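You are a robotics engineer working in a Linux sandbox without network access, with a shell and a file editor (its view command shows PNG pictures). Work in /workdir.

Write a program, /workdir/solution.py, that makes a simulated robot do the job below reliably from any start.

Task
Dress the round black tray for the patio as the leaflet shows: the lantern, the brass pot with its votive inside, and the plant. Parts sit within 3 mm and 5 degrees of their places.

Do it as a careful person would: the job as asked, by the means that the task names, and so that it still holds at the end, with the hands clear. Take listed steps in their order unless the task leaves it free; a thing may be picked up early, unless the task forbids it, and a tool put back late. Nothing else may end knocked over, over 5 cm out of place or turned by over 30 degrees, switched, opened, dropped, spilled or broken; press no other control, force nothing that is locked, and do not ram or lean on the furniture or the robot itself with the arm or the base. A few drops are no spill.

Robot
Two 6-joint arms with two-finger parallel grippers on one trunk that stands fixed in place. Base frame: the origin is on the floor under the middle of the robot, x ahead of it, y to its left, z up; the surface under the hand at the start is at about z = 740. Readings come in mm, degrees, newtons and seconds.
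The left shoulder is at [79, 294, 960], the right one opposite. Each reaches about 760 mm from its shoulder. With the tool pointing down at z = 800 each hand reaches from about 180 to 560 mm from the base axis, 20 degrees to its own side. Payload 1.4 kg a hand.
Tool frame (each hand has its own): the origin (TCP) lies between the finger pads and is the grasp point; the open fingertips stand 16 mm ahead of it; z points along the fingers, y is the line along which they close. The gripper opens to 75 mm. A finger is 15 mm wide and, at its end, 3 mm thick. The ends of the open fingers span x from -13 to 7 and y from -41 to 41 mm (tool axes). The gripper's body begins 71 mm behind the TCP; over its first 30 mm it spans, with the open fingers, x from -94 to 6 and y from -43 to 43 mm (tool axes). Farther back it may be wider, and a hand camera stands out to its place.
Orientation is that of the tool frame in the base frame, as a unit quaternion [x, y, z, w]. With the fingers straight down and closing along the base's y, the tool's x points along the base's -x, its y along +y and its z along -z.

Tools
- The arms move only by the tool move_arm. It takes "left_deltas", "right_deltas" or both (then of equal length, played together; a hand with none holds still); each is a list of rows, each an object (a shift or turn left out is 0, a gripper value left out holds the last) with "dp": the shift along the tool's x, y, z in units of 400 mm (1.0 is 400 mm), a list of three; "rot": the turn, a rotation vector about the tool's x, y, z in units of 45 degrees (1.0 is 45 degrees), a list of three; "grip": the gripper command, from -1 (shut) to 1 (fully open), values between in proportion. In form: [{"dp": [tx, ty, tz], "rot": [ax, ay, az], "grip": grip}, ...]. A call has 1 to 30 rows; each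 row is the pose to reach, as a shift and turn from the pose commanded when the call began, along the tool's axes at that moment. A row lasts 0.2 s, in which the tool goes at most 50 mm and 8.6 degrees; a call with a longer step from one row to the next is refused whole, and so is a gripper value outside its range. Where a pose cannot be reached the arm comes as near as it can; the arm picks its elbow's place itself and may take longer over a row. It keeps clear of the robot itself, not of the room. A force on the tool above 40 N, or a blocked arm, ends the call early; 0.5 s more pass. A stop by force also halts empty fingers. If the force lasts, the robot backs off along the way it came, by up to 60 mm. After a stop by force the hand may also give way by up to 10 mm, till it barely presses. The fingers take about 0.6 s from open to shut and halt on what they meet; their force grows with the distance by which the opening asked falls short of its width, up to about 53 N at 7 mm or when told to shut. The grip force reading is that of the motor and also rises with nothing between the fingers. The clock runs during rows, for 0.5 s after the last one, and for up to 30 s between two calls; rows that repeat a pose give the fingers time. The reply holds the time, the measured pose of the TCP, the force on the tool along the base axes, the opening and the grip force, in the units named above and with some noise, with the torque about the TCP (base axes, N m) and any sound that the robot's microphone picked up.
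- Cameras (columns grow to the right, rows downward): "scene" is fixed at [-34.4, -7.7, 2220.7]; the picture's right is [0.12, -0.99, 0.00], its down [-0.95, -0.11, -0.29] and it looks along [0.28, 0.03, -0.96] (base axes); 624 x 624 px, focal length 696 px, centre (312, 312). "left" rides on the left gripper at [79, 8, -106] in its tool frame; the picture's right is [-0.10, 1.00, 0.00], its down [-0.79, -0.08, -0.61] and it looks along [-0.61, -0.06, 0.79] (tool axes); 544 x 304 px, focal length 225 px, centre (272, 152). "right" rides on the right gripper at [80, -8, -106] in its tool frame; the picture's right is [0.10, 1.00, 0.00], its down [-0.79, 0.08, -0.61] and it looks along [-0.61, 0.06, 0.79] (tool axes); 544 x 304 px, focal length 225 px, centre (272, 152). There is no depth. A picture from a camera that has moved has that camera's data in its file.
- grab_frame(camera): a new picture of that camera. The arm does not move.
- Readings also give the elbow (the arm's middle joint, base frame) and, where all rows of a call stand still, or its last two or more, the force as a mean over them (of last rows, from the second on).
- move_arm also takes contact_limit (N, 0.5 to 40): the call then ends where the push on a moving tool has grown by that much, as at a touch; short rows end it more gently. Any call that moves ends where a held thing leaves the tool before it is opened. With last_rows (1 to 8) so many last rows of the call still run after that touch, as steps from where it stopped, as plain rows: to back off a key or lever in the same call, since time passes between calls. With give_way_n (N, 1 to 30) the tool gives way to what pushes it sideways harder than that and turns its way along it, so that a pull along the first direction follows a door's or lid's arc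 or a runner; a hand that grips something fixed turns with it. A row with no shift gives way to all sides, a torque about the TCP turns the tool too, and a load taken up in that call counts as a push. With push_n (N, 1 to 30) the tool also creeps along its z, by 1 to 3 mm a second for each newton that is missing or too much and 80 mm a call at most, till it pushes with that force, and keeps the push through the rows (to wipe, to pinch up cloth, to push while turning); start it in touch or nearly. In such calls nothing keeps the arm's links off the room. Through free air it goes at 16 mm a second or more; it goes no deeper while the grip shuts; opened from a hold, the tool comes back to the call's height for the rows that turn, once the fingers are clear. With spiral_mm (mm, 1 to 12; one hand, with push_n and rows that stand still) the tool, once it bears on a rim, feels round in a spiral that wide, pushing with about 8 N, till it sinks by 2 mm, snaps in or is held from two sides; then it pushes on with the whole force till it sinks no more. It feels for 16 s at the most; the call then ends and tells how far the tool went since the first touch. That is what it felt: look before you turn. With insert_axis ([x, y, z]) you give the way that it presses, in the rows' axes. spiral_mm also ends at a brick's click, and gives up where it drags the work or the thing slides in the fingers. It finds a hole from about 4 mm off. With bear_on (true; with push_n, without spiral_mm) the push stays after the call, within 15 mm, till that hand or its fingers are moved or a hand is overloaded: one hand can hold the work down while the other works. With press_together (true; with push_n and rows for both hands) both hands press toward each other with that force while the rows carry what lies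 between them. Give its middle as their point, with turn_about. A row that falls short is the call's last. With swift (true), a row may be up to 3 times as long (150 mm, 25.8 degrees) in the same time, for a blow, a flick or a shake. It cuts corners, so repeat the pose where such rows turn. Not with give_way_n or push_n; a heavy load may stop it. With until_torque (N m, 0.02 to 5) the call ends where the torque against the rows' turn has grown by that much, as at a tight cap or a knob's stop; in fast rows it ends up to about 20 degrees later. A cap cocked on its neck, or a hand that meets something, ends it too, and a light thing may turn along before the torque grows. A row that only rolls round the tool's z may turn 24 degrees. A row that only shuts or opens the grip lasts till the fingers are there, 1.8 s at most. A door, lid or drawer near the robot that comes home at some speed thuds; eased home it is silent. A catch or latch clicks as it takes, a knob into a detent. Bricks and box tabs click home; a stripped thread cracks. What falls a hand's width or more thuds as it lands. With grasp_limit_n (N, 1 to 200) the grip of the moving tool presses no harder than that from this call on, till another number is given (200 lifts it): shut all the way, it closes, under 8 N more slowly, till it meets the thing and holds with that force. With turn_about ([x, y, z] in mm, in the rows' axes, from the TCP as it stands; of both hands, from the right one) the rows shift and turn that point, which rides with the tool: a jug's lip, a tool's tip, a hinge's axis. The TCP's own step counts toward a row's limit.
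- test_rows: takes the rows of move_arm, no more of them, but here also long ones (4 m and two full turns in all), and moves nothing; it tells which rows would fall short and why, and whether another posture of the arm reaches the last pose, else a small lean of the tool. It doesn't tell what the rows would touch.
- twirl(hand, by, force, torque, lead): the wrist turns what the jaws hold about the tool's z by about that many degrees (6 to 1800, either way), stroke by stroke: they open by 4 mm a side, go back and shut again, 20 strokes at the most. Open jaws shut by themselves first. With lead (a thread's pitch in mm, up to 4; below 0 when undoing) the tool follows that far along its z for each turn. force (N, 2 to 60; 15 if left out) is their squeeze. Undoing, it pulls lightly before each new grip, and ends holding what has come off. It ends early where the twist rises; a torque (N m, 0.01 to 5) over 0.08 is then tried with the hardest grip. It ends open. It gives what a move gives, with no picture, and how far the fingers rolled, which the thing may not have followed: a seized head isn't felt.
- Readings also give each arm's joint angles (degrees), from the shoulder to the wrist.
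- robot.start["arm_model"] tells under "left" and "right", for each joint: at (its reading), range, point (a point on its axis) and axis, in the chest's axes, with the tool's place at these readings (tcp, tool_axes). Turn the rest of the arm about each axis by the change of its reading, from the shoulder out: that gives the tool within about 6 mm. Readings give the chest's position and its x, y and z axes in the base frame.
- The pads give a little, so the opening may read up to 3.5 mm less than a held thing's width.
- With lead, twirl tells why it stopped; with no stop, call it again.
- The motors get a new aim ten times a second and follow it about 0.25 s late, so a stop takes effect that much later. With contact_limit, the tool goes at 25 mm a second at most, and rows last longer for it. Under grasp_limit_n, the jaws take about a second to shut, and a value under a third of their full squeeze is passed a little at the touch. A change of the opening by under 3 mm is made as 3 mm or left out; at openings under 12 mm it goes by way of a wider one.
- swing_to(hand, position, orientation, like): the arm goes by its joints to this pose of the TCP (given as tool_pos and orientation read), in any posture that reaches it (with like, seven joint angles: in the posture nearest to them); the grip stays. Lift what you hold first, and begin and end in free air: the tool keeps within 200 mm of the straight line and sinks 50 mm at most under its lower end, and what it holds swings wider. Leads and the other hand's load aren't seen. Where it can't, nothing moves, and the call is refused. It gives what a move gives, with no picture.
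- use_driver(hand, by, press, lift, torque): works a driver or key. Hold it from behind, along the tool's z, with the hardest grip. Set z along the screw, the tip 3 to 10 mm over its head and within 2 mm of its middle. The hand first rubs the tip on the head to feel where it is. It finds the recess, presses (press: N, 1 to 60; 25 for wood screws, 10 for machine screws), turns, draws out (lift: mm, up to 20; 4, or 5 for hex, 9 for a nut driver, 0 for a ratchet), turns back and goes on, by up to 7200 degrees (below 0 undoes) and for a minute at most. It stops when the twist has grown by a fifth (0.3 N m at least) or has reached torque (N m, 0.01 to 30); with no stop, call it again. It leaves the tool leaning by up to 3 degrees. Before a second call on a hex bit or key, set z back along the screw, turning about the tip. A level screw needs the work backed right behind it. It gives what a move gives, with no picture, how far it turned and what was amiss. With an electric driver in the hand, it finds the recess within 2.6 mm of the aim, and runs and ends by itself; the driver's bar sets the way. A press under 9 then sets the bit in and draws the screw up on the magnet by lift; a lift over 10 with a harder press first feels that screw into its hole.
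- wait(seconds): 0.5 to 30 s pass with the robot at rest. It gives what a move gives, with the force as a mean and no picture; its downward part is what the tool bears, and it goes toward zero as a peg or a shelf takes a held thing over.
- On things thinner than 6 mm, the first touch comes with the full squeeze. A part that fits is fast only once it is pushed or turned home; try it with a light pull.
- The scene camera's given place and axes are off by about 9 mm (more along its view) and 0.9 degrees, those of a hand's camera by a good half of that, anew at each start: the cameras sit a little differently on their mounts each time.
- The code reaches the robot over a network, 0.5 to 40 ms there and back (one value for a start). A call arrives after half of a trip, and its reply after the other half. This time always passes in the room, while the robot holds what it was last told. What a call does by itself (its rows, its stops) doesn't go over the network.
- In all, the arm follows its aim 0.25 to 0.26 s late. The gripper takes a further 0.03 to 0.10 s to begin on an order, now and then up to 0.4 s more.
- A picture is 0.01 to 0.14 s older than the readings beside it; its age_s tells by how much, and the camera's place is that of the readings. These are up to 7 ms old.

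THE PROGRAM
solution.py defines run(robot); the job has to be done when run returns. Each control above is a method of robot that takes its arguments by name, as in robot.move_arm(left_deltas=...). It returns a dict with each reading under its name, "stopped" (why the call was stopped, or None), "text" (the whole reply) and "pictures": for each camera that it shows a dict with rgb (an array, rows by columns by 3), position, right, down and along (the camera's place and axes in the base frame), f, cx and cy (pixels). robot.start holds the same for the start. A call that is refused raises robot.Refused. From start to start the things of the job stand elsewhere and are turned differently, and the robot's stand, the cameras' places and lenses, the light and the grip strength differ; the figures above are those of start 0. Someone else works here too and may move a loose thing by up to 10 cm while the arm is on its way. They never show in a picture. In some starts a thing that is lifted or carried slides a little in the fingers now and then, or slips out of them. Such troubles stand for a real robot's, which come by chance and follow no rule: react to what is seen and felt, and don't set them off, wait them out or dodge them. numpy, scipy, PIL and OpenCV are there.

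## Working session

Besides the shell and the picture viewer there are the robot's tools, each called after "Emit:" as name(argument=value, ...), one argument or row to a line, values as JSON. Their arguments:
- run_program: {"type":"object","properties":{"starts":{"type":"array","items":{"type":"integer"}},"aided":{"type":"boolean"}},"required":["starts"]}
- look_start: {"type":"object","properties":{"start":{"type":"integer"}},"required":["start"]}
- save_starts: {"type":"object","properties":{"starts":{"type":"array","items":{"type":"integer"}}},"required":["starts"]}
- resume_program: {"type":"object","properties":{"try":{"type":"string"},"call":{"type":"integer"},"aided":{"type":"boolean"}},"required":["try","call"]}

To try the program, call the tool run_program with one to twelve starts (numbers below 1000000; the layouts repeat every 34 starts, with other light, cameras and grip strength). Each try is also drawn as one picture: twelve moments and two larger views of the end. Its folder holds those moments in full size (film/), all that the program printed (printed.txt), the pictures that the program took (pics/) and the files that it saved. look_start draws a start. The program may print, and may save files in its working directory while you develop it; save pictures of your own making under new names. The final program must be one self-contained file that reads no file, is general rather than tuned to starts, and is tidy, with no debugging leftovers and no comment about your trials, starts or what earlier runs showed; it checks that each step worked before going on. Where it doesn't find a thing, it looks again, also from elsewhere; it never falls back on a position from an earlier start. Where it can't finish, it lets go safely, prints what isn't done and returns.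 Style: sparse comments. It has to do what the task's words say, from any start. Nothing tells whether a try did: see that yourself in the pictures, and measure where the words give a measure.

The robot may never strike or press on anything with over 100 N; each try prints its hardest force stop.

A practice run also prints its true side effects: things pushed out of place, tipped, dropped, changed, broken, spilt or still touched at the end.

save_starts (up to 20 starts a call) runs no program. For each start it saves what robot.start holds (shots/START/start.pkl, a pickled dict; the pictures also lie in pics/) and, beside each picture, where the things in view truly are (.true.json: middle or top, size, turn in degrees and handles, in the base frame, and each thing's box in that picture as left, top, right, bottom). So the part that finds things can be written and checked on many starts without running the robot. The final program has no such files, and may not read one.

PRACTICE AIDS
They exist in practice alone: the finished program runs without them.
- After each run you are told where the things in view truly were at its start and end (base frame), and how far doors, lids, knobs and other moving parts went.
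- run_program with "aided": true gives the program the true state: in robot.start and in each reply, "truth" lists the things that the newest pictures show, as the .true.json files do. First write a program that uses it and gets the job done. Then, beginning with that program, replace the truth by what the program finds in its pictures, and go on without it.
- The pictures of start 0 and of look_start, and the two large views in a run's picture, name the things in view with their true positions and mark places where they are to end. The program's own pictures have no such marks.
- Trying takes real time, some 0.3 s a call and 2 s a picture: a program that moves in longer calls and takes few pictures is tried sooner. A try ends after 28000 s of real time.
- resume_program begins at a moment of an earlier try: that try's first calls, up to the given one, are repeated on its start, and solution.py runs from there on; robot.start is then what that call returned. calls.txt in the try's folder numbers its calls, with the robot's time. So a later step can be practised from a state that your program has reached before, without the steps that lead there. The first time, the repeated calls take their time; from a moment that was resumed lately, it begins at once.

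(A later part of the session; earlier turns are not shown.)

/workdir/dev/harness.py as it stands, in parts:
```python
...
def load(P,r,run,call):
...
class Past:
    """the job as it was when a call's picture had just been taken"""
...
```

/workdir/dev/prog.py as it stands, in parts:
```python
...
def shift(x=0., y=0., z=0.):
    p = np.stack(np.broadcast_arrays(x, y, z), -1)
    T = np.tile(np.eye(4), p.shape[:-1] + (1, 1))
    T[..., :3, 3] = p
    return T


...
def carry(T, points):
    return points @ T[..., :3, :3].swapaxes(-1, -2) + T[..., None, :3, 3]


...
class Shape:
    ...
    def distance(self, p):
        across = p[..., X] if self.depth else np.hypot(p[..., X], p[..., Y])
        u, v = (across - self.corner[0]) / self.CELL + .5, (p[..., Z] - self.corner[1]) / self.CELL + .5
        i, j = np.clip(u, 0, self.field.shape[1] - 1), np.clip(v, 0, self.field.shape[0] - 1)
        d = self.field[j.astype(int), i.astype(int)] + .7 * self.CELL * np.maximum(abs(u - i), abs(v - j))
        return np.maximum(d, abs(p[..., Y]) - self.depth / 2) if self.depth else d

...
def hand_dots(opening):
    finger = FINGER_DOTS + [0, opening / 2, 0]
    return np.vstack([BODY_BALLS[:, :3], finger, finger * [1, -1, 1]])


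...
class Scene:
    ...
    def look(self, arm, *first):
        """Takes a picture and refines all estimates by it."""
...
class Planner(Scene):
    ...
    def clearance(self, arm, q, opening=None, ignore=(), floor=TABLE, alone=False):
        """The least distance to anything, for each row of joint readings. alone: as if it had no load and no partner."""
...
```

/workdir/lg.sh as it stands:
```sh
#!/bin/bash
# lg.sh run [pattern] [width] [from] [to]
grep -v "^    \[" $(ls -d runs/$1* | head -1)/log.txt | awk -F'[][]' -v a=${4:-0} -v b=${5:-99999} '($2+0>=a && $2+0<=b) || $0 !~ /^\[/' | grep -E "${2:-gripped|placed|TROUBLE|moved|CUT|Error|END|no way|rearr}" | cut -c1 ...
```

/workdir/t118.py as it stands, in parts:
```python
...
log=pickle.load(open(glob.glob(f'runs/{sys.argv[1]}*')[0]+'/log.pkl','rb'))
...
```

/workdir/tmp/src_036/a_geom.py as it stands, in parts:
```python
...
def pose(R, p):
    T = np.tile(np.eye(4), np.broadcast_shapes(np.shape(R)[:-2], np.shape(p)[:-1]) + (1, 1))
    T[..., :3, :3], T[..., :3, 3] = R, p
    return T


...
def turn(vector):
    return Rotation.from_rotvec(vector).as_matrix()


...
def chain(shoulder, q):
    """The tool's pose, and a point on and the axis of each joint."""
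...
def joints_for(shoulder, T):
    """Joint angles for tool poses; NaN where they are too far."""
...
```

```bash
cd /workdir; sed -i "s#glob.glob('runs/03\[1345\]\*')+glob.glob('runs/028\*')#glob.glob('runs/036*')#" t130.py; OMP_NUM_THREADS=1 python t130.py; ./lg.sh 036_start403 'over|placed|gripped|lifted|TROUBLE|UNSTACK|moved|CUT|choose' 150 50 500 | head -150
```

```text
sleeve 16 3 thing fw,in [-0.4 -1.3] sd [0.6 0.9] hand [-0.  -0.8] | [-1.3 -0.   0. ]
sleeve 24 3 thing fw,in [ 0.2 -1.1] sd [1.5 0.7] hand [-0.1 -1.4] | [-1.3 -0.5  2.2]
sleeve 32 4 thing fw,in [-1.1 -0.8] sd [1.1 0.6] hand [ 0.3 -0.3] | [-2.4 -0.2 -1.9  0. ]
sleeve 40 1 thing fw,in [-4.1  0.2] sd [0. 0.] hand [0.4 0.8] | [-4.1]
pot 0 1 thing fw,in [ 3.6 -0.3] sd [0. 0.] hand [0.8 0.1] | [3.6]
pot 8 3 thing fw,in [ 1.6 -0.3] sd [0.6 0.6] hand [ 0.2 -0.1] | [2.2 1.9 0.7]
pot 16 10 thing fw,in [ 0.5 -0.1] sd [1.  0.7] hand [ 0.1 -0. ] | [ 0.4  0.7  1.3 -1.   1.2  0.9  1.9 -0.5 -0.9  1.4]
planter 16 11 thing fw,in [-0.5 -0.4] sd [0.8 0.6] hand [ 0.1 -0. ] | [-1.4 -1.8  0.  -1.   1.  -0.7 -0.5  0.7 -0.9 -0.8 -0.5]
planter 24 1 thing fw,in [-1.9 -2.3] sd [0. 0.] hand [-0.2 -0.4] | [-1.9]
planter 32 1 thing fw,in [-0.9 -0.5] sd [0. 0.] hand [ 0.6 -0.7] | [-0.9]
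[50] choose planter right 0.07 pitch 16.0
[50] choose planter right 0.07 pitch 16.0
[58] gripped planter 4.2
[61] lifted planter 4.2 [ 0.1   0.51 -1.02  0.37  0.03  1.21]
[65] over planter [-0.83 -0.7  16.07] 0.16
[67] over planter [-1.22 -0.2   5.27] 0.1
[69] over planter [-0.61 -0.01  0.  ] 0.13
[74] over planter [-1.31 -0.02 -0.11] 0.14
[74] TROUBLE Trouble('the planter is not in its place')
[76] choose planter left 0.65 pitch 24.0
[76] choose planter left 0.43 pitch 16.0
[87] gripped planter 4.4
[90] lifted planter 4.4 [ 0.06 -0.1  -0.57 -0.38 -0.12  0.55]
[94] over planter [ 1.16 -0.21 15.7 ] 0.08
[96] over planter [0.83 0.67 3.8 ] 0.12
[98] over planter [0.6  0.95 0.08] 0.26
[101] over planter [ 0.11 -2.11  6.65] 0.37
[103] over planter [-0.51  0.32  0.02] 0.1
[108] over planter [-1.04  0.13  0.16] 0.12
[108] placed planter [('planter', np.float64(1.0))]
[112] choose pot right 0.23 pitch 8.0
[112] choose pot right 0.23 pitch 8.0
[120] gripped pot 5.1
[123] lifted pot 5.1 [-1.23  0.78 -1.61 -1.22 -0.05 -0.18]
[128] over pot [-0.78 -1.88 14.78] 0.2
[130] over pot [-0.64 -1.53  4.76] 0.22
[132] over pot [0.91 1.21 0.91] 0.17
[135] over pot [0.2  0.22 5.5 ] 0.16
[137] over pot [-0.4  -0.73  0.57] 0.13
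[142] over pot [ 0.12 -0.94  0.44] 0.11
[142] placed pot [('pot', np.float64(0.9))]
[145] choose lantern base left 3.53 pitch 15.0
[145] choose lantern base left 3.53 pitch 15.0
[153] gripped lantern base 55.9
[156] lifted lantern base 55.9 [ 0.5  -0.33  1.09 -0.04  0.17 -0.16]
[161] over lantern base [ 1.86  0.92 14.28] 0.77
[163] over lantern base [-0.73  0.37  5.22] 0.27
[165] over lantern base [-0.27 -0.84  1.23] 0.27
[170] over lantern base [-0.01 -1.77  0.24] 0.03
[170] TROUBLE Trouble('the lantern base is not in its place')
[172] choose lantern base left 4.1 pitch 16.0
[172] choose lantern base left 4.53 pitch 16.0
[180] gripped lantern base 56.4
[183] lifted lantern base 56.4 [ 0.96 -0.38  0.2   0.16  0.2  -0.17]
[187] over lantern base [-0.48  0.16 15.43] 0.17
[189] over lantern base [0.63 0.67 6.54] 0.18
[191] over lantern base [-0.74  1.07  0.36] 0.08
[194] over lantern base [0.25 0.33 5.94] 0.21
[196] over lantern base [0.37 0.33 0.41] 0.37
[201] over lantern base [0.19 0.15 0.1 ] 0.12
[201] placed lantern base [('lantern base', np.float64(0.2))]
[203] choose votive left 2.42 pitch 8.0
[203] choose votive left 2.42 pitch 8.0
[212] gripped votive 39.1
[215] lifted votive 39.1 [ 1.75 -0.19 -0.9   0.41  0.36  2.23]
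[219] over votive [-0.05  0.62 23.54] 0.14
[221] over votive [ 0.36  0.33 13.64] 0.06
[223] over votive [-0.68  1.65  1.72] 0.15
[225] over votive [-0.19  0.82  1.69] 0.19
[230] over votive [ 0.26 -0.28  1.18] 0.09
[230] placed votive [('pot', np.float64(2.2)), ('votive', np.float64(2.5))]
[230] UNSTACK votive
[234] choose votive left 5.0 pitch 16.0
[234] choose votive left 5.0 pitch 16.0
[246] gripped votive 39.1
[249] lifted votive 39.1 [ 2.58 -0.24 -0.24  0.03  0.95 -0.19]
[253] over votive [-1.07  1.2  23.78] 0.37
[255] over votive [-0.67  2.33 12.62] 0.16
[257] over votive [ 0.08  1.1  13.21] 0.08
[259] over votive [-0.04  1.37  1.66] 0.13
[261] over votive [-0.05  1.49  1.74] 0.05
[266] over votive [ 0.32 -0.02  1.2 ] 0.1
[266] placed votive [('pot', np.float64(2.7)), ('votive', np.float64(2.8))]
[266] UNSTACK pot
[270] choose votive left 2.57 pitch 16.0
[282] gripped votive 39.1
[285] lifted votive 39.1 [ 1.51 -0.34  1.25  0.15  1.41  0.24]
[295] choose pot left 0.01 pitch 16.0
[295] choose pot left 0.01 pitch 16.0
[305] gripped pot 4.8
[308] lifted pot 4.8 [-1.33 -1.25 -0.54  0.54  0.53 -1.7 ]
[312] over pot [ 0.62  0.1  15.92] 0.18
[314] over pot [ 0.23 -0.54  5.38] 0.27
[316] over pot [0.22 0.56 0.29] 0.15
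[321] over pot [-0.13  0.77  0.17] 0.12
[321] placed pot [('pot', np.float64(0.8))]
[323] choose votive left 2.18 pitch 8.0
[323] choose votive left 2.18 pitch 8.0
[332] gripped votive 39.0
[335] lifted votive 39.0 [ 0.68 -0.12  0.38 -0.1   0.2  -0.46]
[336] CUT left stopped in row 7 (left hand): the held thing left the tool; the commanded pose is now the measured one []
[336] TROUBLE Trouble('the left arm was stopped')
[361] gripped votive 39.3
[364] lifted votive 39.3 [ 0.31 -0.22  1.22 -0.51 -0.15  0.13]
[373] choose votive left 3.43 pitch 8.0
[373] choose votive left 3.57 pitch 8.0
[382] gripped votive 39.1
[385] lifted votive 39.1 [ 0.7  -0.07 -1.82 -0.01 -0.26  2.58]
[389] over votive [ 1.43 -1.49 23.75] 0.37
[391] over votive [ 0.34 -0.27 13.97] 0.77
[393] over votive [-0.46  1.81  7.21] 0.83
[396] over votive [ 1.28 -2.99 70.81] 2.54
[399] over votive [ 0.96 -6.25 68.79] 5.74
[403] over votive [-0.93 -0.68 23.36] 1.63
[405] over votive [-0.17 -0.37 13.49] 0.54
[407] over votive [ 0.38 -2.18 13.84] 0.19
[409] over votive [-0.5  -1.36  7.45] 0.52
[411] over votive [-0.31  0.46  5.86] 0.56
[414] over votive [ 1.56 -0.28 23.51] 0.36
[416] over votive [ 0.36 -3.9  12.65] 4.86
[418] over votive [-0.06 -1.48 13.34] 0.96
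[420] over votive [0.24 0.76 3.48] 0.29
[422] over votive [0.35 0.84 3.36] 0.3
[425] over votive [ 0.35 -0.45 69.77] 0.05
[427] over votive [-0.01 -2.12 70.58] 2.25
[430] over votive [ 0.4   0.63 22.47] 0.91
[432] over votive [ 0.78 -2.27 13.93] 0.31
[434] over votive [ 0.46 -1.88 13.96] 0.52
[436] over votive [-0.57 -1.11  8.25] 0.32
[438] over votive [-0.49 -1.16  8.12] 0.32
[441] over votive [-0.25  1.6  23.12] 0.14
[443] over votive [ 0.15  0.97 13.74] 0.04
[445] over votive [-0.63  0.9   9.06] 0.09
[447] over votive [-0.54  0.84  9.12] 0.25
[449] over votive [ 2.4  -1.89 24.44] 0.37
[451] over votive [ 0.41  0.78 13.02] 0.15
[453] over votive [ 1.64 -0.73 13.34] 0.26
[455] over votive [ 0.95 -0.51 10.  ] 0.61
[457] over votive [ 1.07 -0.52  9.94] 0.69
[459] over votive [ 0.74  0.29 23.81] 0.52
[461] over votive [-0.25  0.79 13.2 ] 0.01
[463] over votive [-0.36  0.25 10.99] 0.15
[465] over votive [-0.84 -0.49 10.92] 0.16
[467] over votive [ 0.89 -0.   23.15] 0.31
[469] over votive [ 0.91  2.06 13.12] 0.17
[471] over votive [ 0.83  2.41 13.45] 0.15
[473] over votive [ 1.74  0.76 13.94] 0.49
[475] over votive [ 1.45  0.29 11.21] 0.73
[475] TROUBLE Trouble('the votive does not go into its place')
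[484] choose votive left 4.47 pitch 8.0
[484] choose votive left 4.38 pitch 8.0
[493] gripped votive 39.0
[496] lifted votive 39.0 [-1.63  0.04 -1.42 -0.87 -1.96 -0.31]
[500] over votive [ 1.66 -0.79 24.28] 0.29
```

```bash
cd /workdir; cat t118.py | head -20; cat > t135.py <<'E'
import sys; sys.path.insert(0,'dev')
import numpy as np, prog as P, harness as H
np.set_printoptions(precision=1,suppress=True,linewidth=200)
P.DBG.out=open('/dev/null','w')
past=H.Past('036_start403')
print('LOW',P.LOW/P.RAD,'HIGH',P.HIGH/P.RAD,P.STRETCHED/P.RAD)
for c in 819,821,823,824,832,834:
    n,k,r=past.log[c]; print(c,n,r['right_joint angles'],r['right_tool_pos'],[ (a,r[a]) for a in r if 'reach' in a]); 
print(past.log[823][2]['text'])
job,arm,first=past.at(822)
print(arm.q/P.RAD, arm.command/P.RAD)
rows=past.log[823][1]['right_deltas']
T0=P.chain(arm.shoulder,arm.command)[0]
for r in rows:
    T=T0@P.pose(P.turn(np.array(r['rot'])*45*P.RAD),np.array(r['dp'])*400)
    print(T[:3,3],P.joints_for(arm.shoulder,T)/P.RAD)
import json,pickle
print(past.log[0][2]['arm_model']['right'])
E
OMP_NUM_THREADS=1 python t135.py; sed -n '/^def joints_for/,/^def own_weight/p' src/a_geom.py; grep -n "LOW\|HIGH\|STRETCHED" src/*.py; cat src/f_plan.py
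```

```text
import sys,pickle,glob;import numpy as np
np.set_printoptions(precision=1,suppress=True,linewidth=200)
log=pickle.load(open(glob.glob(f'runs/{sys.argv[1]}*')[0]+'/log.pkl','rb'))
for c in range(int(sys.argv[2]),int(sys.argv[3])+1):
    n,k,r=log[c]
    sp=[(t['centre'],t['yaw'],t['tilt']) for t in r.get('truth') or [] if 'sprig' in t['name']]
    print(c,n,r.get('right_tool_pos'),r.get('right_width'),r.get('right_grasp_force'),r.get('right_contact_force'),sp)
LOW [-130.   -84.     7.   -85.5  -85.5 -115. ] HIGH [130.  114.  171.   85.5  85.5 115. ] 29.000000000000004
819 move_arm [-41.1, 24.4, 0.0, 131.6, 52.1, 64.9, 59.0] [253.2, -330.0, 827.6] []
821 move_arm [-41.7, 28.1, 0.0, 133.6, 46.4, 64.9, 59.5] [250.0, -328.5, 805.8] []
823 move_arm [-41.9, 30.1, 0.0, 133.7, 44.3, 64.9, 59.3] [249.3, -329.0, 796.7] [('right hand out of reach, approached as far as the arm can', "row 6 (row 6: the arm would meet the robot's body; short by 6.0 mm and 0.0 degrees)")]
824 move_arm [-41.8, 30.0, 0.0, 133.7, 44.3, 64.9, 59.4] [249.6, -328.6, 796.8] []
832 move_arm [-41.4, 28.2, 0.0, 133.1, 47.0, 64.9, 58.8] [249.9, -327.9, 807.1] []
834 move_arm [-41.6, 31.2, 0.0, 133.8, 43.4, 65.0, 58.6] [248.3, -327.7, 792.1] [('right hand out of reach, approached as far as the arm can', "row 7 (row 7: the arm would meet the robot's body; short by 5.0 mm and 0.0 degrees)")]
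time_s: 1497.5
left_tool_pos: [134.0, 531.0, 1040.1]
left_orientation: [-0.589, 0.803, 0.051, 0.073]
left_contact_force: [-0.2, -2.1, -1.2]
left_ft_torque: [0.07, -0.09, -0.05]
left_width: 74.9
left_grasp_force: 0.1
left_joint angles: [-72.4, -4.7, 0.0, 94.3, 80.1, 89.8, 0.1]
left_elbow: [59.8, 299.1, 1223.0]
right_tool_pos: [249.3, -329.0, 796.7]
right_orientation: [0.765, 0.56, 0.172, -0.266]
right_contact_force: [2.9, 0.9, 4.5]
right_ft_torque: [0.11, 0.07, -0.06]
right_width: 64.0
right_grasp_force: 0.1
right_joint angles: [-41.9, 30.1, 0.0, 133.7, 44.3, 64.9, 59.3]
right_elbow: [173.1, -402.0, 1189.0]
right hand out of reach, approached as far as the arm can: row 6 (row 6: the arm would meet the robot's body; short by 6.0 mm and 0.0 degrees)
right joints allow a turn about the tool's z of: [0.0, -190.0]
chest position: [0.2, -0.1, 959.9]
chest axes: [[1.0, 0.0, 0.0], [0.0, 1.0, 0.0], [0.0, 0.0, 1.0]]
[-41.4  28.3 133.1  46.7  25.3  59.8] [-42.2  29.1 134.   45.6  25.2  60. ]
[ 246.5 -329.2  800. ] [-41.9  29.3 133.6  45.6  24.4  58.8]
[ 245.7 -329.   796.9] [-42.   29.9 133.8  44.9  24.3  58.7]
[ 244.8 -328.8  793.9] [-42.1  30.5 134.   44.1  24.2  58.5]
[ 244.  -328.7  790.8] [-42.2  31.1 134.2  43.4  24.2  58.4]
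[ 243.1 -328.5  787.8] [-42.3  31.7 134.3  42.7  24.1  58.3]
[ 242.2 -328.3  784.7] [-42.4  32.3 134.5  41.9  24.   58.2]
[ 241.4 -328.1  781.7] [-42.4  33.  134.6  41.2  24.   58. ]
[ 240.5 -327.9  778.6] [-42.5  33.6 134.8  40.5  23.9  57.9]
[ 239.7 -327.7  775.6] [-42.6  34.2 134.9  39.8  23.8  57.8]
[ 238.8 -327.5  772.5] [-42.7  34.9 135.   39.   23.8  57.7]
[ 238.  -327.3  769.5] [-42.8  35.5 135.2  38.3  23.7  57.5]
[ 237.1 -327.2  766.4] [-42.9  36.2 135.3  37.6  23.6  57.4]
[ 236.3 -327.   763.4] [-43.   36.8 135.3  36.9  23.6  57.3]
[ 236.3 -327.   763.4] [-43.   36.8 135.3  36.9  23.6  57.3]
{'at': [7.75, 14.06, 0.0, 88.77, 76.66, 89.91, 7.4], 'range': [[-148.0, 173.0], [-88.0, 118.0], [0.0, 0.0], [2.0, 175.0], [-88.0, 88.0], [2.0, 178.0], [-118.0, 118.0]], 'point': [[60.0, -300.0, -40.9], [79.8, -297.3, 0.0], [79.8, -297.3, 0.0], [143.4, -288.6, 256.1], [393.3, -254.6, 260.2], [433.1, -249.3, 186.6], [394.2, -254.5, 150.9]], 'axis': [[0.0, 0.0, 1.0], [-0.1348, 0.9909, 0.0], [0.0, 0.0, 0.0], [-0.1348, 0.9909, 0.0], [-0.1348, 0.9909, 0.0], [-0.9908, -0.1348, -0.009], [0.0088, 0.0027, -1.0]], 'slides': [False, False, False, False, False, False, False], 'tcp': [351.4, -254.4, 19.5], 'tool_axes': [[-0.9999, -0.006, -0.0088], [-0.006, 1.0, 0.0027], [0.0088, 0.0027, -1.0]]}
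def joints_for(shoulder, T):
    """Joint angles for tool poses; NaN where they are too far."""
    w = T[..., :3, 3] - T[..., :3, :3] @ TCP - shoulder
    swing = np.arctan2(w[..., Y], w[..., X])
    M = spin(Z, -swing) @ T
    pitch = np.arctan2(M[..., 0, 2], M[..., 2, 2]) % (2 * np.pi)
    u = np.hypot(w[..., X], w[..., Y]) - OFFSET - WRIST * np.sin(pitch)
    v = w[..., Z] - WRIST * np.cos(pitch)
    c = (u * u + v * v - UPPER ** 2 - FORE ** 2) / (2 * UPPER * FORE)
    bend = np.arccos(np.where(abs(c) <= 1, c, np.nan))
    lift = np.arctan2(u, v) - np.arctan2(FORE * np.sin(bend), UPPER + FORE * c)
    return np.stack([swing, lift, bend + CRANK, pitch - lift - bend - CRANK,
                     np.arcsin(np.clip(M[..., 1, 2], -1, 1)), np.arctan2(M[..., 1, 0], M[..., 1, 1])], -1)


def within(q, spare=0.):
    return ((q > LOW + spare) & (q < HIGH - spare) & (q[..., 2:3] > STRETCHED + spare)).all(-1)


def load_lever(points, axes, spot):
    """Torque at each joint (N m) from one kilogram at this spot."""
    return (np.cross(spot[..., None, :] - points, [0, 0, -9.8e-3]) * axes).sum(-1)


def own_weight(points, axes):
src/a_geom.py:118:LOW = np.array([-130, -84, 7, -85.5, -85.5, -115]) * RAD
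src/a_geom.py:119:HIGH = np.array([130, 114, 171, 85.5, 85.5, 115]) * RAD
src/a_geom.py:120:STRETCHED = 29 * RAD
src/a_geom.py:154:    return ((q > LOW + spare) & (q < HIGH - spare) & (q[..., 2:3] > STRETCHED + spare)).all(-1)
src/c_arm.py:149:        commands = np.clip(commands, LOW - 2.2 * RAD, HIGH + 2.2 * RAD)
src/f_plan.py:7:LOW_ZONE = Shape([(-150, 0), (170, 0), (170, 38), (-150, 38)], depth=500)
src/f_plan.py:21:        zones = (LOW_ZONE, 0, low), (LOW_ZONE, 0, -low), (TALL_ZONE, 190, 920), (TALL_ZONE, 190, -920), (WALL, 440, 0)
src/f_plan.py:71:        return np.clip(q - [0, height / 450, 0, 0, 0, 0], LOW, HIGH)
src/f_plan.py:151:        spare = np.minimum(q - LOW, HIGH - q)
src/f_plan.py:152:        spare[..., 2] = np.minimum(spare[..., 2], q[..., 2] - STRETCHED)
src/g_hands.py:149:        unsteady = 3 * np.nan_to_num(np.maximum(1 - (arm.solve(tools)[:, 2] - STRETCHED) / (35 * RAD), 0)) ** 2


# ---------------------------------------------------------------- planning

POST = Shape([(0, 0), (52, 0), (52, 125), (0, 125)])
GUARD = Shape([(-156, 0), (156, 0), (156, 63), (-156, 63)], depth=850)
LOW_ZONE = Shape([(-150, 0), (170, 0), (170, 38), (-150, 38)], depth=500)
TALL_ZONE = Shape([(0, 0), (300, 0), (300, 300), (0, 300)], depth=500)
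WALL = Shape([(0, 0), (60, 0), (60, 600), (0, 600)], depth=2000)
PARKED = np.array([72, -5, 95, 80, 0, 0]) * RAD


class Planner(Scene):
    """Collision-free moves and places to look from."""

    def solids(self, ignore=()):
        """The things, the robot's own stand, the wall and the neighbours' stretches of the table."""
        if self.tray.T is None:
            return self.bodies(ignore) + [TRUNK]
        low = 800 + 4 * min(self.setbacks, 4)
        zones = (LOW_ZONE, 0, low), (LOW_ZONE, 0, -low), (TALL_ZONE, 190, 920), (TALL_ZONE, 190, -920), (WALL, 440, 0)
        return self.bodies(ignore) + [TRUNK] + [(zone, shift(*self.tray.spot() + [x, y, 0])) for zone, x, y in zones]

    def clearance(self, arm, q, opening=None, ignore=(), floor=TABLE, alone=False):
        """The least distance to anything, for each row of joint readings. alone: as if it had no load and no partner."""
        centres, radii, T = arm.balls(q, arm.width if opening is None else opening)
        big = radii >= 15
        as_read = carry(shift(z=-797) @ chain(arm.shoulder, q)[0], hand_dots(OPEN))
        guard = 4 * (GUARD.distance(as_read) - np.maximum(radii[9:], 6.5) - 6).min(-1)
        if arm.held and not alone:
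            skin = carry(T @ arm.held.T, arm.held.shape.skin)
            centres, radii = np.concatenate([centres, skin], -2), np.r_[radii, np.zeros(skin.shape[-2])]
            big = np.r_[big, np.arange(skin.shape[-2]) % 9 == 0]
        room = (centres[..., Z] - radii).min(-1) - floor
        room = np.where(room > 0, room * (1 + 2 * alone), room)
        for shape, there in self.solids([arm.held, *ignore]):
            room = np.minimum(room, (shape.distance(carry(inverse(there), centres)) - radii).min(-1) + shape.give)
        post = POST.distance(centres[..., 8:, :] - arm.shoulder + [0, 0, 70]) - radii[8:]
        own = norm(centres[..., 8:, :][..., big[8:], None, :] - centres[..., None, :4, :], axis=-1) - radii[8:][big[8:], None] - 38
        room = np.min([room, guard, post.min(-1), own.min((-1, -2))], 0)
        if alone:
            return room
        theirs, sizes, _ = self.other(arm).balls(self.other(arm).q, self.other(arm).width)
        keep = (sizes >= 15) | (np.arange(len(sizes)) % 6 == 0)
        few = big | (np.arange(len(radii)) % 6 == 0)
        apart = norm(centres[..., few, None, :] - theirs[keep], axis=-1) - radii[few, None] - sizes[keep] - 20
        return np.minimum(room, apart.min((-1, -2)))

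    @staticmethod
    def leg(arm, a, b):
        """Joint readings from a to b: straight and without tipping the hand, if the arm can."""
        ends = arm.links(np.array([a, b]))[0]
        f = np.linspace(0, 1, int(max(norm(ends[1, :3, 3] - ends[0, :3, 3]) / 14, abs(b - a).max() / (4 * RAD))) + 3)[:, None]
        plain = a + f * (b - a)
        R = arm.links(plain)[0][:, :3, :3]
        up = (R @ unit(ends[0, 2, :3] * (1 - f) + ends[1, 2, :3] * f)[..., None])[..., 0]
        level = arm.solve(pose(turn(np.cross(up, [0, 0, 1])) @ R, ends[0, :3, 3] * (1 - f) + ends[1, :3, 3] * f))
        level[[0, -1]] = a, b
        smooth = within(level[1:-1], -RAD).all() and abs(np.diff(level, axis=0)).max() < 12 * RAD
        return level if smooth else plain

    @staticmethod
    def raised(arm, q, height):
        """Readings that put the tool this much higher, as straight above as the arm can."""
        T = arm.links(q)[0]
        inward = unit((arm.shoulder - T[:3, 3]) * [1, 1, 0])
        for back in (0, 15, 40):
            higher = arm.solve(shift(*inward * back + [0, 0, height]) @ T)
            if within(higher):
                return higher
        return np.clip(q - [0, height / 450, 0, 0, 0, 0], LOW, HIGH)

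    def route(self, arm, goal, opening, level, margin=14.):
        """The shortest low way to these readings that keeps clear, if possible above a level, as a list of legs."""
        ends = np.array([arm.q, goal])
        spots = arm.links(ends)[0][:, :3, 3]
        floor = TABLE + 14
        at_ends = self.clearance(arm, ends, opening, floor=floor)
        checked = {}

        def free(a, b):
            key = a.tobytes() + b.tobytes()
            if key not in checked:
                leg = self.leg(arm, a, b)
                T = arm.links(leg)[0]
                needed = margin
                for k in (0, 1):
                    away = np.maximum(norm(T[:, :3, 3] - spots[k], axis=1), 100 * abs(leg - ends[k]).max(1))
                    aside = norm(T[:, :2, 3] - spots[k, :2], axis=1) + 60 * abs(leg - ends[k])[:, [0, 4, 5]].max(1)
                    needed = np.minimum(needed, at_ends[k] - 2 + .08 * away + .3 * aside)
                checked[key] = leg if (self.clearance(arm, leg, opening, floor=floor) >= needed).all() else None
            return checked[key]

        def attempt(stops):
            stops = [q for k, q in enumerate(stops) if k == 0 or abs(q - stops[k - 1]).max() > 1e-4]
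            legs = []
            for a, b in zip(stops, stops[1:]):
                legs.append(free(a, b))
                if legs[-1] is None:
                    return None
            return legs

        top = spots[:, Z].max()
        heights = [(0, 0)] + sorted({tuple(np.maximum(z - spots[:, Z], 0)) for z in np.r_[
            spots[:, Z].min() + np.arange(15, top - spots[:, Z].min(), 25), top + np.array([0, 15, 30, 50, 75, 105, 140, 190])]})
        heights.sort(key=lambda pair: (spots[:, Z] + pair).min() < level)
        stages = [[self.raised(arm, q, h) if h > 1 else q for q, h in zip(ends, pair)] for pair in heights]
        for a, b in stages:
            legs = attempt([arm.q, a, b, goal])
            if legs is not None:
                return legs
        random = np.random.default_rng(0)
        starts = [a for a, _ in stages if attempt([arm.q, a]) is not None]
        stops = [b for _, b in stages if attempt([b, goal]) is not None]
        for k in range(260):
            a, b = starts[random.integers(len(starts))], stops[random.integers(len(stops))]
            f = random.uniform()
            via = a + f * (b - a) + random.normal(size=6) * (6 + k / 8) * RAD
            if within(via) and (not arm.held or arm.links(via)[0][2, :3] @ arm.tool()[2, :3] > .9 - k / 600):
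                legs = attempt([arm.q, a, via, b, goal])
                if legs is not None:
                    return legs
        if margin > 5:
            return self.route(arm, goal, opening, level, 5.)
        raise Trouble(f'no free way for the {arm.name} arm')

    def go(self, arm, goal, opening=None, level=TABLE):
        """Moves to these readings, and sets the empty fingers on the way."""
        legs = self.route(arm, goal, None if opening is None else max(opening, arm.width), level)
        dbg('go', arm.name, len(legs), arm.links(goal)[0][:3, 3], goal / RAD, level=2)
        if legs:
            arm.travel(legs, 26. if arm.held else 42., opening)
        elif opening is not None:
            arm.grip(opening)

    def park(self, arm, insist=True):
        """Swings an arm out to its side, if need be after the other one."""
        goal = PARKED * [arm.side, 1, 1, 1, 1, 1]
        try:
            if abs(goal - arm.q).max() > 3 * RAD:
                self.go(arm, goal, None if arm.held else OPEN)
        except Trouble:
            if not insist or self.other(arm).hold:
                raise
            self.park(self.other(arm), False)
            self.park(arm, False)

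    @staticmethod
    def strain(q):
        """A cost for postures near the joints' limits or with the arm stretched out."""
        spare = np.minimum(q - LOW, HIGH - q)
        spare[..., 2] = np.minimum(spare[..., 2], q[..., 2] - STRETCHED)
        return (np.maximum(1 - spare / (22 * RAD), 0) ** 2).sum(-1) + .15 * (q[..., 4:] ** 2).sum(-1)

    def viewpoints(self, arm, probes, distance, slant=15., bearing=None, twist=None, row=62, lowest=0., through=()):
        """Readings at which these points show well above the fingers, at about this distance and slant; best first."""
        spot = probes.mean(0)
        home = np.arctan2(*(arm.shoulder - spot)[1::-1])
        d, tilt, around, roll = grid(distance * np.array([.85, 1, 1.2, 1.5]), np.arange(0, 80, 9) * RAD,
                                     np.arange(0, 360, 20) * RAD, np.array([0, -30, 30, -60, 60, -90, 90, -125, 125, 180]) * RAD)
        aimed = shift(*spot) @ spin(Z, home + around + np.pi) @ spin(Y, np.pi - tilt) @ shift(z=-d) @ spin(Z, roll + np.pi / 2)
        tools = aimed @ spin(X, np.arctan2(row - CENTRE[1], FOCAL)) @ inverse(arm.lens())
        q = arm.solve(tools)
        cost = abs(tilt / RAD - slant) / 14 + 3.5 * abs(np.log(d / distance)) + self.strain(q) + .4 * norm(q - arm.q, axis=1)
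        if bearing is not None:
            cost += 3 * np.sin(tilt) * abs(wrap(home + around - bearing))
        if twist is not None:
            cost += 3 * abs(q[:, 5] - twist)
        order = np.argsort(cost)
        order = order[within(q[order], 2 * RAD) & (tools[order, Z, 3] > lowest)]
        centres, radii, _ = self.other(arm).balls(self.other(arm).q, self.other(arm).width)
        for first in range(0, len(order), 60):
            batch = order[first:first + 60]
            for k in batch[self.clearance(arm, q[batch], OPEN) > 18]:
                eye = aimed[k, :3, 3]
                ray = np.linspace(probes, eye, 25).reshape(-1, 3)
                if (norm(ray[:, None] - centres, axis=2) > radii + 6).all() and not any(
                        shape.hides(carry(inverse(T), probes), (inverse(T) @ np.r_[eye, 1])[:3], 12., 1.).any() for shape, T in self.bodies(through)):
                    yield q[k]

    def view_from(self, arm, spot, distance, slant=15., **wishes):
        """Moves the camera to where it sees a spot."""
        self.go_to_any(arm, self.viewpoints(arm, spot + circle(18, 0, np.arange(4) * np.pi / 2), distance, slant, **wishes))

    def go_to_any(self, arm, goals):
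        for goal in itertools.islice(goals, 6):
            try:
                return self.go(arm, goal, None if arm.held else OPEN)
            except Trouble as trouble:
                dbg('no way', trouble)
        raise Trouble(f'the {arm.name} camera finds no place to look from')
```

```bash
cd /workdir; cat >> t135.py <<'E'
print()
for r in rows[2:8]+rows[-1:]:
    T=T0@P.pose(P.turn(np.array(r['rot'])*45*P.RAD),np.array(r['dp'])*400)
    q=P.joints_for(arm.shoulder,T); T,pts,ax=P.chain(arm.shoulder,q)
    dots=P.carry(P.shift(z=-797)@T,P.hand_dots(P.OPEN)); d=P.GUARD.distance(dots)-np.maximum(P.HAND_RADII,6.5)
    k=d.argmin()
    print(T[:3,3],'guard',d.min().round(1),'dot',P.hand_dots(P.OPEN)[k],P.HAND_RADII[k],'at',dots[k]+[0,0,797],'joints',pts[3:].round(0).tolist(),'clear',job.clearance(arm,q,64,job.sprigs,P.TABLE,True))
E
OMP_NUM_THREADS=1 python t135.py | tail -7; grep -l "meet the robot" runs/03*/log.txt runs/02[5-8]*/log.txt; grep -c "out of reach, appr" runs/03*/log.txt runs/02[5-8]*/log.txt | grep -v ":0"
```

```text
[ 244.8 -328.8  793.9] guard 4.0 dot [-94.  -55.5 -62. ] 0.0 at [ 166.3 -426.3  803.3] joints [[266.0, -486.0, 967.0], [239.0, -462.0, 902.0], [239.0, -462.0, 902.0]] clear -8.0
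[ 244.  -328.7  790.8] guard 3.0 dot [-94.  -55.5 -62. ] 0.0 at [ 165.5 -426.2  800.3] joints [[265.0, -486.0, 964.0], [239.0, -462.0, 899.0], [239.0, -462.0, 899.0]] clear -12.0
[ 243.1 -328.5  787.8] guard 2.5 dot [-94.  -55.5 -62. ] 0.0 at [ 164.8 -426.1  797.2] joints [[264.0, -486.0, 961.0], [238.0, -462.0, 896.0], [238.0, -462.0, 896.0]] clear -14.0
[ 242.2 -328.3  784.7] guard 2.1 dot [-94.  -55.5 -62. ] 0.0 at [ 164.  -426.   794.2] joints [[264.0, -486.0, 958.0], [237.0, -462.0, 893.0], [237.0, -462.0, 893.0]] clear -15.637203216552734
[ 241.4 -328.1  781.7] guard 2.7 dot [-94.  -55.5 -62. ] 0.0 at [ 163.2 -425.9  791.1] joints [[263.0, -485.0, 955.0], [236.0, -461.0, 890.0], [236.0, -461.0, 890.0]] clear -13.212406158447266
[ 240.5 -327.9  778.6] guard 4.6 dot [-94.  -55.5 -62. ] 0.0 at [ 162.4 -425.7  788.1] joints [[262.0, -485.0, 952.0], [236.0, -461.0, 887.0], [236.0, -461.0, 887.0]] clear -5.631008148193359
[ 236.3 -327.   763.4] guard 8.5 dot [-72.4 -55.5 -62. ] 0.0 at [ 165.  -408.4  784.9] joints [[258.0, -485.0, 937.0], [232.0, -460.0, 872.0], [232.0, -460.0, 872.0]] clear -1.588888533295517
runs/034_start333/log.txt:1
runs/035_start367/log.txt:1
runs/036_start403/log.txt:4
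```

```bash
cd /workdir; cat > t136.py <<'E'
import sys,pickle,glob,re;import numpy as np
np.set_printoptions(precision=1,suppress=True,linewidth=200)
d=glob.glob(f'runs/{sys.argv[1]}*')[0]
log=pickle.load(open(d+'/log.pkl','rb'));txt=open(d+'/log.txt').read()
a,b,side=sys.argv[4:7]
for c in range(int(sys.argv[2]),int(sys.argv[3])+1):
    n,k,r=log[c]
    if n!='grab_frame': last=r;continue
    t={x['name']:x for x in r.get('truth') or []}
    A=[x for n_,x in t.items() if n_.endswith(a)];B=[x for n_,x in t.items() if n_.endswith(b)]
    over=re.findall(rf'^\[{c}\] over (.*)',txt,re.M);look=re.findall(rf'^\[{c}\] look \d+ (.*)',txt,re.M);mv=re.findall(rf'^\[{c}\] moved (\w+)',txt,re.M)
    s=''
    if A and B: s=f"true {np.subtract(A[0]['centre'],B[0]['centre'])} t{A[0]['tilt']:.1f} host {np.array(B[0]['centre'])} t{B[0]['tilt']:.1f}"
    elif B: s=f"host {np.array(B[0]['centre'])}"
    print(c,s,'|',over,look[0][:40],mv,last[side+'_tool_pos'][2],np.array(last[side+'_contact_force']))
E
python t136.py 036_start403 383 505 votive 'brass pot' left; python t136.py 036_start403 215 268 votive 'brass pot' left;  sed -n '/^def gap/,/^def /p' src/a_geom.py
```

```text
def gap(A, B):
    """The step that nudges B to A."""
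    R = A[:3, :3] @ B[:3, :3].T
    return np.r_[A[:3, 3] - B[:3, 3], Rotation.from_matrix(R).as_rotvec()]


def along(axis, origin):Traceback (most recent call last):
  File "/workdir/t136.py", line 15, in <module>
    print(c,s,'|',over,look[0][:40],mv,last[side+'_tool_pos'][2],np.array(last[side+'_contact_force']))
                                       ^^^^
NameError: name 'last' is not defined. Did you mean: 'list'?
Traceback (most recent call last):
  File "/workdir/t136.py", line 15, in <module>
    print(c,s,'|',over,look[0][:40],mv,last[side+'_tool_pos'][2],np.array(last[side+'_contact_force']))
                                       ^^^^
NameError: name 'last' is not defined. Did you mean: 'list'?
```

```bash
cd /workdir; python t136.py 036_start403 384 505 votive 'brass pot' left | cut -c1-200; python t136.py 036_start403 214 268 votive 'brass pot' left | cut -c1-200
```

```text
385 true [214. 193.   9.] t180.0 host [247.  28. 776.] t0.0 | [] left vote:91/57 tray:32/69 leat:25/100 l [] 799.5 [ 0.   0.7 -5. ]
387 true [ 4. -1. 67.] t180.0 host [247.  28. 776.] t0.0 | [] left pott:284/93 vote:91/57 tray:145/78  [] 857.8 [-4.7  6.8 -1.5]
389 true [ 2. -3. 19.] t180.0 host [247.  28. 776.] t0.0 | ['votive [ 1.43 -1.49 23.75] 0.37'] left pott:290/88 vote:91/46 tray:122/78  [] 809.9 [-0.1  0.6  2.1]
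391 true [ 1. -3.  9.] t180.0 host [247.  28. 776.] t0.0 | ['votive [ 0.34 -0.27 13.97] 0.77'] left pott:274/88 vote:91/51 tray:113/77  [] 799.8 [1.  0.5 3.1]
393 true [ 1. -1.  3.] t174.0 host [247.  28. 776.] t0.0 | ['votive [-0.46  1.81  7.21] 0.83'] left pott:259/87 vote:75/39 tray:103/73  [] 792.7 [ 1.2 -1.2 11.3]
396 true [ 2. -4. 67.] t173.0 host [247.  28. 776.] t0.0 | ['votive [ 1.28 -2.99 70.81] 2.54'] left pott:289/93 vote:91/45 tray:147/78  [] 857.8 [ 4.6 -6.1 -0.3]
399 true [ 1. -4. 66.] t173.0 host [247.  28. 776.] t0.0 | ['votive [ 0.96 -6.25 68.79] 5.74'] right pott:167/95 vote:24/92 tray:108/90 [] 857.5 [ 4.8 -6.3 -0.7]
403 true [-1. -2. 20.] t178.0 host [247.  28. 776.] t0.0 | ['votive [-0.93 -0.68 23.36] 1.63'] left pott:282/90 vote:91/47 tray:131/73  [] 810.5 [-2.2  6.7  0.6]
405 true [ 0. -1. 10.] t177.0 host [247.  28. 776.] t0.0 | ['votive [-0.17 -0.37 13.49] 0.54'] left pott:271/87 vote:89/53 tray:116/79  [] 800.0 [-0.6 -1.4  3.6]
407 true [ 1. -3. 10.] t176.0 host [247.  28. 776.] t0.0 | ['votive [ 0.38 -2.18 13.84] 0.19'] left pott:277/86 vote:90/52 tray:117/81  [] 801.5 [ 5.  -6.9 -3.5]
409 true [ 0. -2.  4.] t176.0 host [247.  28. 776.] t0.0 | ['votive [-0.5  -1.36  7.45] 0.52'] left pott:269/86 vote:90/51 tray:108/75  [] 793.7 [ 0.6 -1.1 10.4]
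411 true [ 0. -1.  3.] t171.0 host [247.  28. 776.] t0.0 | ['votive [-0.31  0.46  5.86] 0.56'] left pott:250/86 vote:83/33 tray:107/74  [] 791.9 [ 1.5 -2.3 10. ]
414 true [ 2. -1. 21.] t168.0 host [247.  27. 776.] t0.0 | ['votive [ 1.56 -0.28 23.51] 0.36'] left pott:284/89 vote:89/30 tray:126/69  [] 810.4 [ 2.  -3.3  0.6]
416 true [ 0. -1. 10.] t168.0 host [247.  27. 776.] t0.0 | ['votive [ 0.36 -3.9  12.65] 4.86'] left pott:273/88 vote:89/48 tray:114/78  [] 799.6 [0.7 0.6 2.5]
418 true [ 0.  0. 11.] t173.0 host [247.  27. 776.] t0.0 | ['votive [-0.06 -1.48 13.34] 0.96'] left pott:265/89 vote:87/51 tray:124/75  [] 800.8 [-2.6  6.8  0.1]
420 true [0. 2. 2.] t173.0 host [247.  27. 776.] t0.0 | ['votive [0.24 0.76 3.48] 0.29'] left pott:224/86 vote:66/33 tray:118/79  [] 790.6 [-0.4  1.6  5.7]
422 true [0. 2. 2.] t173.0 host [247.  27. 776.] t0.0 | ['votive [0.35 0.84 3.36] 0.3'] left pott:224/85 vote:67/40 tray:119/55  [] 790.4 [-0.7  2.2  8.2]
425 true [-1.  1. 68.] t173.0 host [248.  27. 776.] t0.0 | ['votive [ 0.35 -0.45 69.77] 0.05'] left pott:251/89 vote:90/44 tray:149/73  [] 857.2 [-1.5  3.1 -0.2]
427 true [-1.  0. 67.] t173.0 host [248.  27. 776.] t0.0 | ['votive [-0.01 -2.12 70.58] 2.25'] right pott:170/96 vote:20/100 tray:121/8 [] 856.9 [-2.3  3.3  0.2]
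430 true [-1.  2. 21.] t175.0 host [248.  27. 776.] t0.0 | ['votive [ 0.4   0.63 22.47] 0.91'] left pott:275/91 vote:88/51 tray:139/72  [] 810.2 [ 1.  -0.5  2.4]
432 true [ 0. -1. 12.] t176.0 host [248.  27. 776.] t0.0 | ['votive [ 0.78 -2.27 13.93] 0.31'] left pott:273/91 vote:88/51 tray:136/72  [] 801.8 [-3.4  7.8  0.5]
434 true [-1. -1. 12.] t176.0 host [248.  27. 776.] t0.0 | ['votive [ 0.46 -1.88 13.96] 0.52'] left pott:273/91 vote:87/48 tray:137/72  [] 802.3 [ 4.  -7.1 -3.2]
436 true [-1.  0.  8.] t176.0 host [248.  27. 776.] t0.0 | ['votive [-0.57 -1.11  8.25] 0.32'] left pott:254/90 vote:88/50 tray:129/60  [] 795.7 [-2.1  1.9  9.7]
438 true [-1.  0.  7.] t176.0 host [248.  27. 776.] t0.0 | ['votive [-0.49 -1.16  8.12] 0.32'] left pott:256/89 vote:88/47 tray:129/60  [] 795.6 [ 1.  -0.9 10.6]
441 true [-1.  2. 22.] t176.0 host [248.  27. 776.] t0.0 | ['votive [-0.25  1.6  23.12] 0.14'] left pott:267/92 vote:88/44 tray:140/69  [] 811.0 [-1.6  0.   2.9]
443 true [-1.  1. 12.] t177.0 host [248.  27. 776.] t0.0 | ['votive [ 0.15  0.97 13.74] 0.04'] left pott:264/91 vote:88/52 tray:137/71  [] 801.1 [-0.5 -0.4  2.9]
445 true [-1.  1.  8.] t177.0 host [248.  27. 776.] t0.0 | ['votive [-0.63  0.9   9.06] 0.09'] left pott:249/89 vote:88/51 tray:133/60  [] 796.3 [-0.8  0.5  9.8]
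447 true [-1.  1.  8.] t177.0 host [248.  27. 776.] t0.0 | ['votive [-0.54  0.84  9.12] 0.25'] left pott:249/90 vote:88/50 tray:133/58  [] 796.1 [ 0.3  2.8 10.8]
449 true [ 1. -2. 22.] t177.0 host [248.  27. 776.] t0.0 | ['votive [ 2.4  -1.89 24.44] 0.37'] left pott:279/94 vote:88/47 tray:139/72  [] 812.8 [-0.5 -0.7 -5. ]
451 true [ 0.  1. 11.] t177.0 host [248.  27. 776.] t0.0 | ['votive [ 0.41  0.78 13.02] 0.15'] left pott:267/93 vote:87/52 tray:137/64  [] 800.4 [0.  0.  2.5]
453 true [ 1. -1. 11.] t177.0 host [248.  27. 776.] t0.0 | ['votive [ 1.64 -0.73 13.34] 0.26'] left pott:272/93 vote:85/48 tray:135/73  [] 800.9 [-5.1  7.   1.4]
455 true [0. 0. 9.] t177.0 host [248.  27. 776.] t0.0 | ['votive [ 0.95 -0.51 10.  ] 0.61'] left pott:265/93 vote:85/54 tray:130/48  [] 796.9 [-0.6 -0.9 11.8]
457 true [0. 0. 9.] t177.0 host [248.  27. 776.] t0.0 | ['votive [ 1.07 -0.52  9.94] 0.69'] left pott:261/93 vote:85/51 tray:132/57  [] 796.7 [-2.2  2.  10.6]
459 true [ 0.  0. 21.] t177.0 host [248.  27. 776.] t0.0 | ['votive [ 0.74  0.29 23.81] 0.52'] left pott:269/94 vote:84/52 tray:139/65  [] 811.9 [-0.9 -0.3 -5.2]
461 true [-1.  1. 11.] t178.0 host [248.  27. 776.] t0.0 | ['votive [-0.25  0.79 13.2 ] 0.01'] left pott:267/92 vote:85/49 tray:139/73  [] 800.1 [-0.4 -0.8  2.8]
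463 true [-1.  0. 10.] t178.0 host [248.  27. 776.] t0.0 | ['votive [-0.36  0.25 10.99] 0.15'] left pott:261/89 vote:84/51 tray:132/55  [] 797.9 [-0.8  3.  10.7]
465 true [-1.  0.  9.] t177.0 host [248.  27. 776.] t0.0 | ['votive [-0.84 -0.49 10.92] 0.16'] left pott:260/92 vote:85/51 tray:130/54  [] 797.4 [ 0.2  0.3 12. ]
467 true [ 0.  0. 21.] t177.0 host [248.  27. 776.] t0.0 | ['votive [ 0.89 -0.   23.15] 0.31'] left pott:270/93 vote:85/49 tray:139/68  [] 811.3 [-0.1 -0.2 -5.6]
469 true [ 1.  2. 11.] t178.0 host [248.  27. 776.] t0.0 | ['votive [ 0.91  2.06 13.12] 0.17'] left pott:264/91 vote:86/49 tray:139/58  [] 800.2 [-0.8 -1.1  2.7]
471 true [ 1.  2. 11.] t178.0 host [248.  27. 776.] t0.0 | ['votive [ 0.83  2.41 13.45] 0.15'] left pott:257/89 vote:86/52 tray:140/74  [] 801.1 [-0.1  2.  -1.7]
473 true [ 1.  0. 12.] t177.0 host [248.  27. 776.] t0.0 | ['votive [ 1.74  0.76 13.94] 0.49'] left pott:267/90 vote:86/51 tray:138/72  [] 801.0 [-3.   7.7  1.1]
475 true [1. 0. 9.] t178.0 host [248.  27. 776.] t0.0 | ['votive [ 1.45  0.29 11.21] 0.73'] left pott:263/91 vote:86/48 tray:136/54  [] 797.7 [-1.8  4.7 10.1]
478 true [214. 192.  12.] t178.0 host [248.  27. 776.] t0.0 | [] left vote:87/56 tray:49/76 leat:20/100 s [] 799.6 [0.3 1.2 3.6]
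482 true [215. 194. -14.] t180.0 host [248.  27. 776.] t0.0 | [] left vote:113/52 tray:49/67 leat:18/100  [] 810.4 [ 0.3  0.  -4.3]
484 true [215. 194. -14.] t180.0 host [248.  27. 776.] t0.0 | [] left vote:89/52 leat:66/92 tray:50/78 la [] 876.8 [ 1.   1.1 -3.5]
486 true [215. 194. -14.] t180.0 host [248.  27. 776.] t0.0 | [] left vote:110/54 tray:55/65 leat:50/88 l [] 823.3 [10.5 -0.2 -1.4]
488 true [215. 194. -14.] t180.0 host [248.  27. 776.] t0.0 | [] left vote:124/57 tray:51/69 leat:41/93 l [] 802.3 [0.2 0.3 3.5]
490 true [215. 194. -14.] t180.0 host [248.  27. 776.] t0.0 | [] left vote:140/56 tray:44/55 leat:16/100  [] 775.2 [ 0.2 -1.4  3.9]
494 true [215. 193. -14.] t180.0 host [248.  27. 776.] t0.0 | [] left vote:91/54 tray:44/48 leat:21/100 l [] 775.8 [ 1.6  0.4 -0.4]
496 true [214. 193.  10.] t180.0 host [248.  27. 776.] t0.0 | [] left vote:90/56 tray:51/61 leat:41/95 la [] 800.4 [-1.7  0.3 -5.5]
498 true [ 2. -2. 66.] t179.0 host [248.  27. 776.] t0.0 | [] left pott:281/93 vote:90/57 tray:138/82  [] 857.9 [-4.1  6.1 -2.2]
500 true [ 2. -3. 19.] t178.0 host [248.  27. 776.] t0.0 | ['votive [ 1.66 -0.79 24.28] 0.29'] left pott:284/89 vote:90/42 tray:130/63  [] 810.4 [ 0.2 -0.6  2.9]
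502 true [ 0. -2.  9.] t178.0 host [248.  27. 776.] t0.0 | ['votive [-0.72  0.38 13.92] 0.33'] left pott:270/87 vote:90/52 tray:128/57  [] 799.5 [1.3 1.1 4.2]
504 true [ 0. -1. -3.] t178.0 host [248.  27. 776.] t0.0 | ['votive [-1.09  1.5   1.89] 0.54'] left pott:210/87 vote:66/36 tray:112/66  [] 787.4 [ 1.9 -1.   7.4]
215 true [271. 174.   9.] t0.0 host [248.  25. 776.] t0.0 | [] left vote:93/94 leat:26/100 tray:27/63 l [] 802.4 [-1.1  0.2 -5.1]
217 true [ 2.  0. 65.] t0.0 host [248.  25. 776.] t0.0 | [] left pott:285/94 vote:92/92 tray:138/78  [] 858.9 [ 5.2 -6.7 -1. ]
219 true [ 1. -1. 18.] t0.0 host [248.  25. 776.] t0.0 | ['votive [-0.05  0.62 23.54] 0.14'] left pott:283/92 vote:91/85 tray:128/62  [] 810.8 [0.5 0.1 3.4]
221 true [ 1. -1.  8.] t0.0 host [248.  25. 776.] t0.0 | ['votive [ 0.36  0.33 13.64] 0.06'] left pott:270/90 vote:92/82 tray:127/53  [] 800.4 [0.1 0.3 3.5]
223 true [ 0.  0. -4.] t0.0 host [248.  25. 776.] t0.0 | ['votive [-0.68  1.65  1.72] 0.15'] left pott:239/87 vote:68/91 tray:111/52  [] 788.5 [ 2.  -0.4  6.2]
225 true [ 1. -1. -4.] t0.0 host [248.  25. 776.] t0.0 | ['votive [-0.19  0.82  1.69] 0.19'] left pott:244/88 vote:68/84 tray:108/54  [] 788.5 [-3.4  8.   5.4]
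228 true [ 1. -1. -4.] t0.0 host [248.  25. 776.] t0.0 | [] left pott:290/93 vote:103/90 tray:124/65 [] 822.7 [-1.7 -0.2 -4.9]
230 true [ 1. -1. -4.] t0.0 host [248.  25. 776.] t0.0 | ['votive [ 0.26 -0.28  1.18] 0.09'] left pott:264/100 vote:69/78 tray:113/79 [] 908.6 [ 6.8 -4.7 -0.3]
234 true [ 1. -1. -4.] t0.0 host [248.  25. 776.] t0.0 | [] right vote:78/94 tray:97/92 pott:249/100 [] 1040.0 [-0.7 -6.1 -5. ]
239 true [ 1. -1. -4.] t0.0 host [248.  25. 776.] t0.0 | [] left vote:99/90 tray:132/79 pott:298/93  [] 837.8 [1.  0.  3.5]
241 true [ 1. -1. -4.] t0.0 host [248.  25. 776.] t0.0 | [] left vote:106/94 tray:118/59 pott:284/88 [] 816.4 [ 1.3 -0.5  2.5]
243 true [ 1. -1. -4.] t0.0 host [248.  25. 776.] t0.0 | [] left vote:113/89 tray:56/59 pott:234/80  [] 790.4 [-0.1  0.1  3.7]
247 true [ 0. -1. -4.] t0.0 host [248.  25. 776.] t0.0 | [] left vote:63/67 tray:64/61 pott:243/81 l [] 790.8 [-1.4  1.8 -0.4]
249 true [ 1. -1. 65.] t0.0 host [248.  25. 776.] t0.0 | [] left vote:98/83 tray:127/78 pott:304/90  [] 860.7 [-1.1 -0.3 -6.1]
251 true [ 0. -2. 65.] t0.0 host [248.  25. 776.] t0.0 | [] left pott:308/90 vote:98/83 tray:127/76  [] 860.5 [ 4.9 -6.8 -0.7]
253 true [ 0. -1. 18.] t1.0 host [248.  25. 776.] t0.0 | ['votive [-1.07  1.2  23.78] 0.37'] left pott:289/87 vote:91/76 tray:104/76  [] 812.9 [-0.1  1.1  3.9]
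255 true [0. 0. 7.] t0.0 host [248.  25. 776.] t0.0 | ['votive [-0.67  2.33 12.62] 0.16'] left pott:260/83 vote:72/69 tray:85/73 l [] 801.5 [1.1 1.4 2.5]
257 true [ 1. -2.  7.] t0.0 host [248.  25. 776.] t0.0 | ['votive [ 0.08  1.1  13.21] 0.08'] left pott:263/83 vote:76/79 tray:85/68 l [] 802.2 [-2.8  6.7  0.6]
259 true [ 1. -1. -4.] t0.0 host [248.  25. 776.] t0.0 | ['votive [-0.04  1.37  1.66] 0.13'] left pott:242/83 vote:61/70 tray:63/60 l [] 790.1 [1.2 0.1 8.1]
261 true [ 1.  0. -4.] t0.0 host [248.  24. 776.] t0.0 | ['votive [-0.05  1.49  1.74] 0.05'] left pott:241/83 vote:61/69 tray:63/59 l [] 790.0 [-0.2  3.8  8.8]
264 true [ 1.  0. -4.] t0.0 host [248.  24. 776.] t0.0 | [] left pott:291/90 vote:104/92 tray:128/79 [] 825.1 [-1.5  0.7 -4.9]
266 true [ 1.  0. -4.] t0.0 host [248.  24. 776.] t0.0 | ['votive [ 0.32 -0.02  1.2 ] 0.1'] left pott:264/100 vote:69/75 tray:113/80 [] 908.4 [ 7.8 -5.7 -0.3]
```

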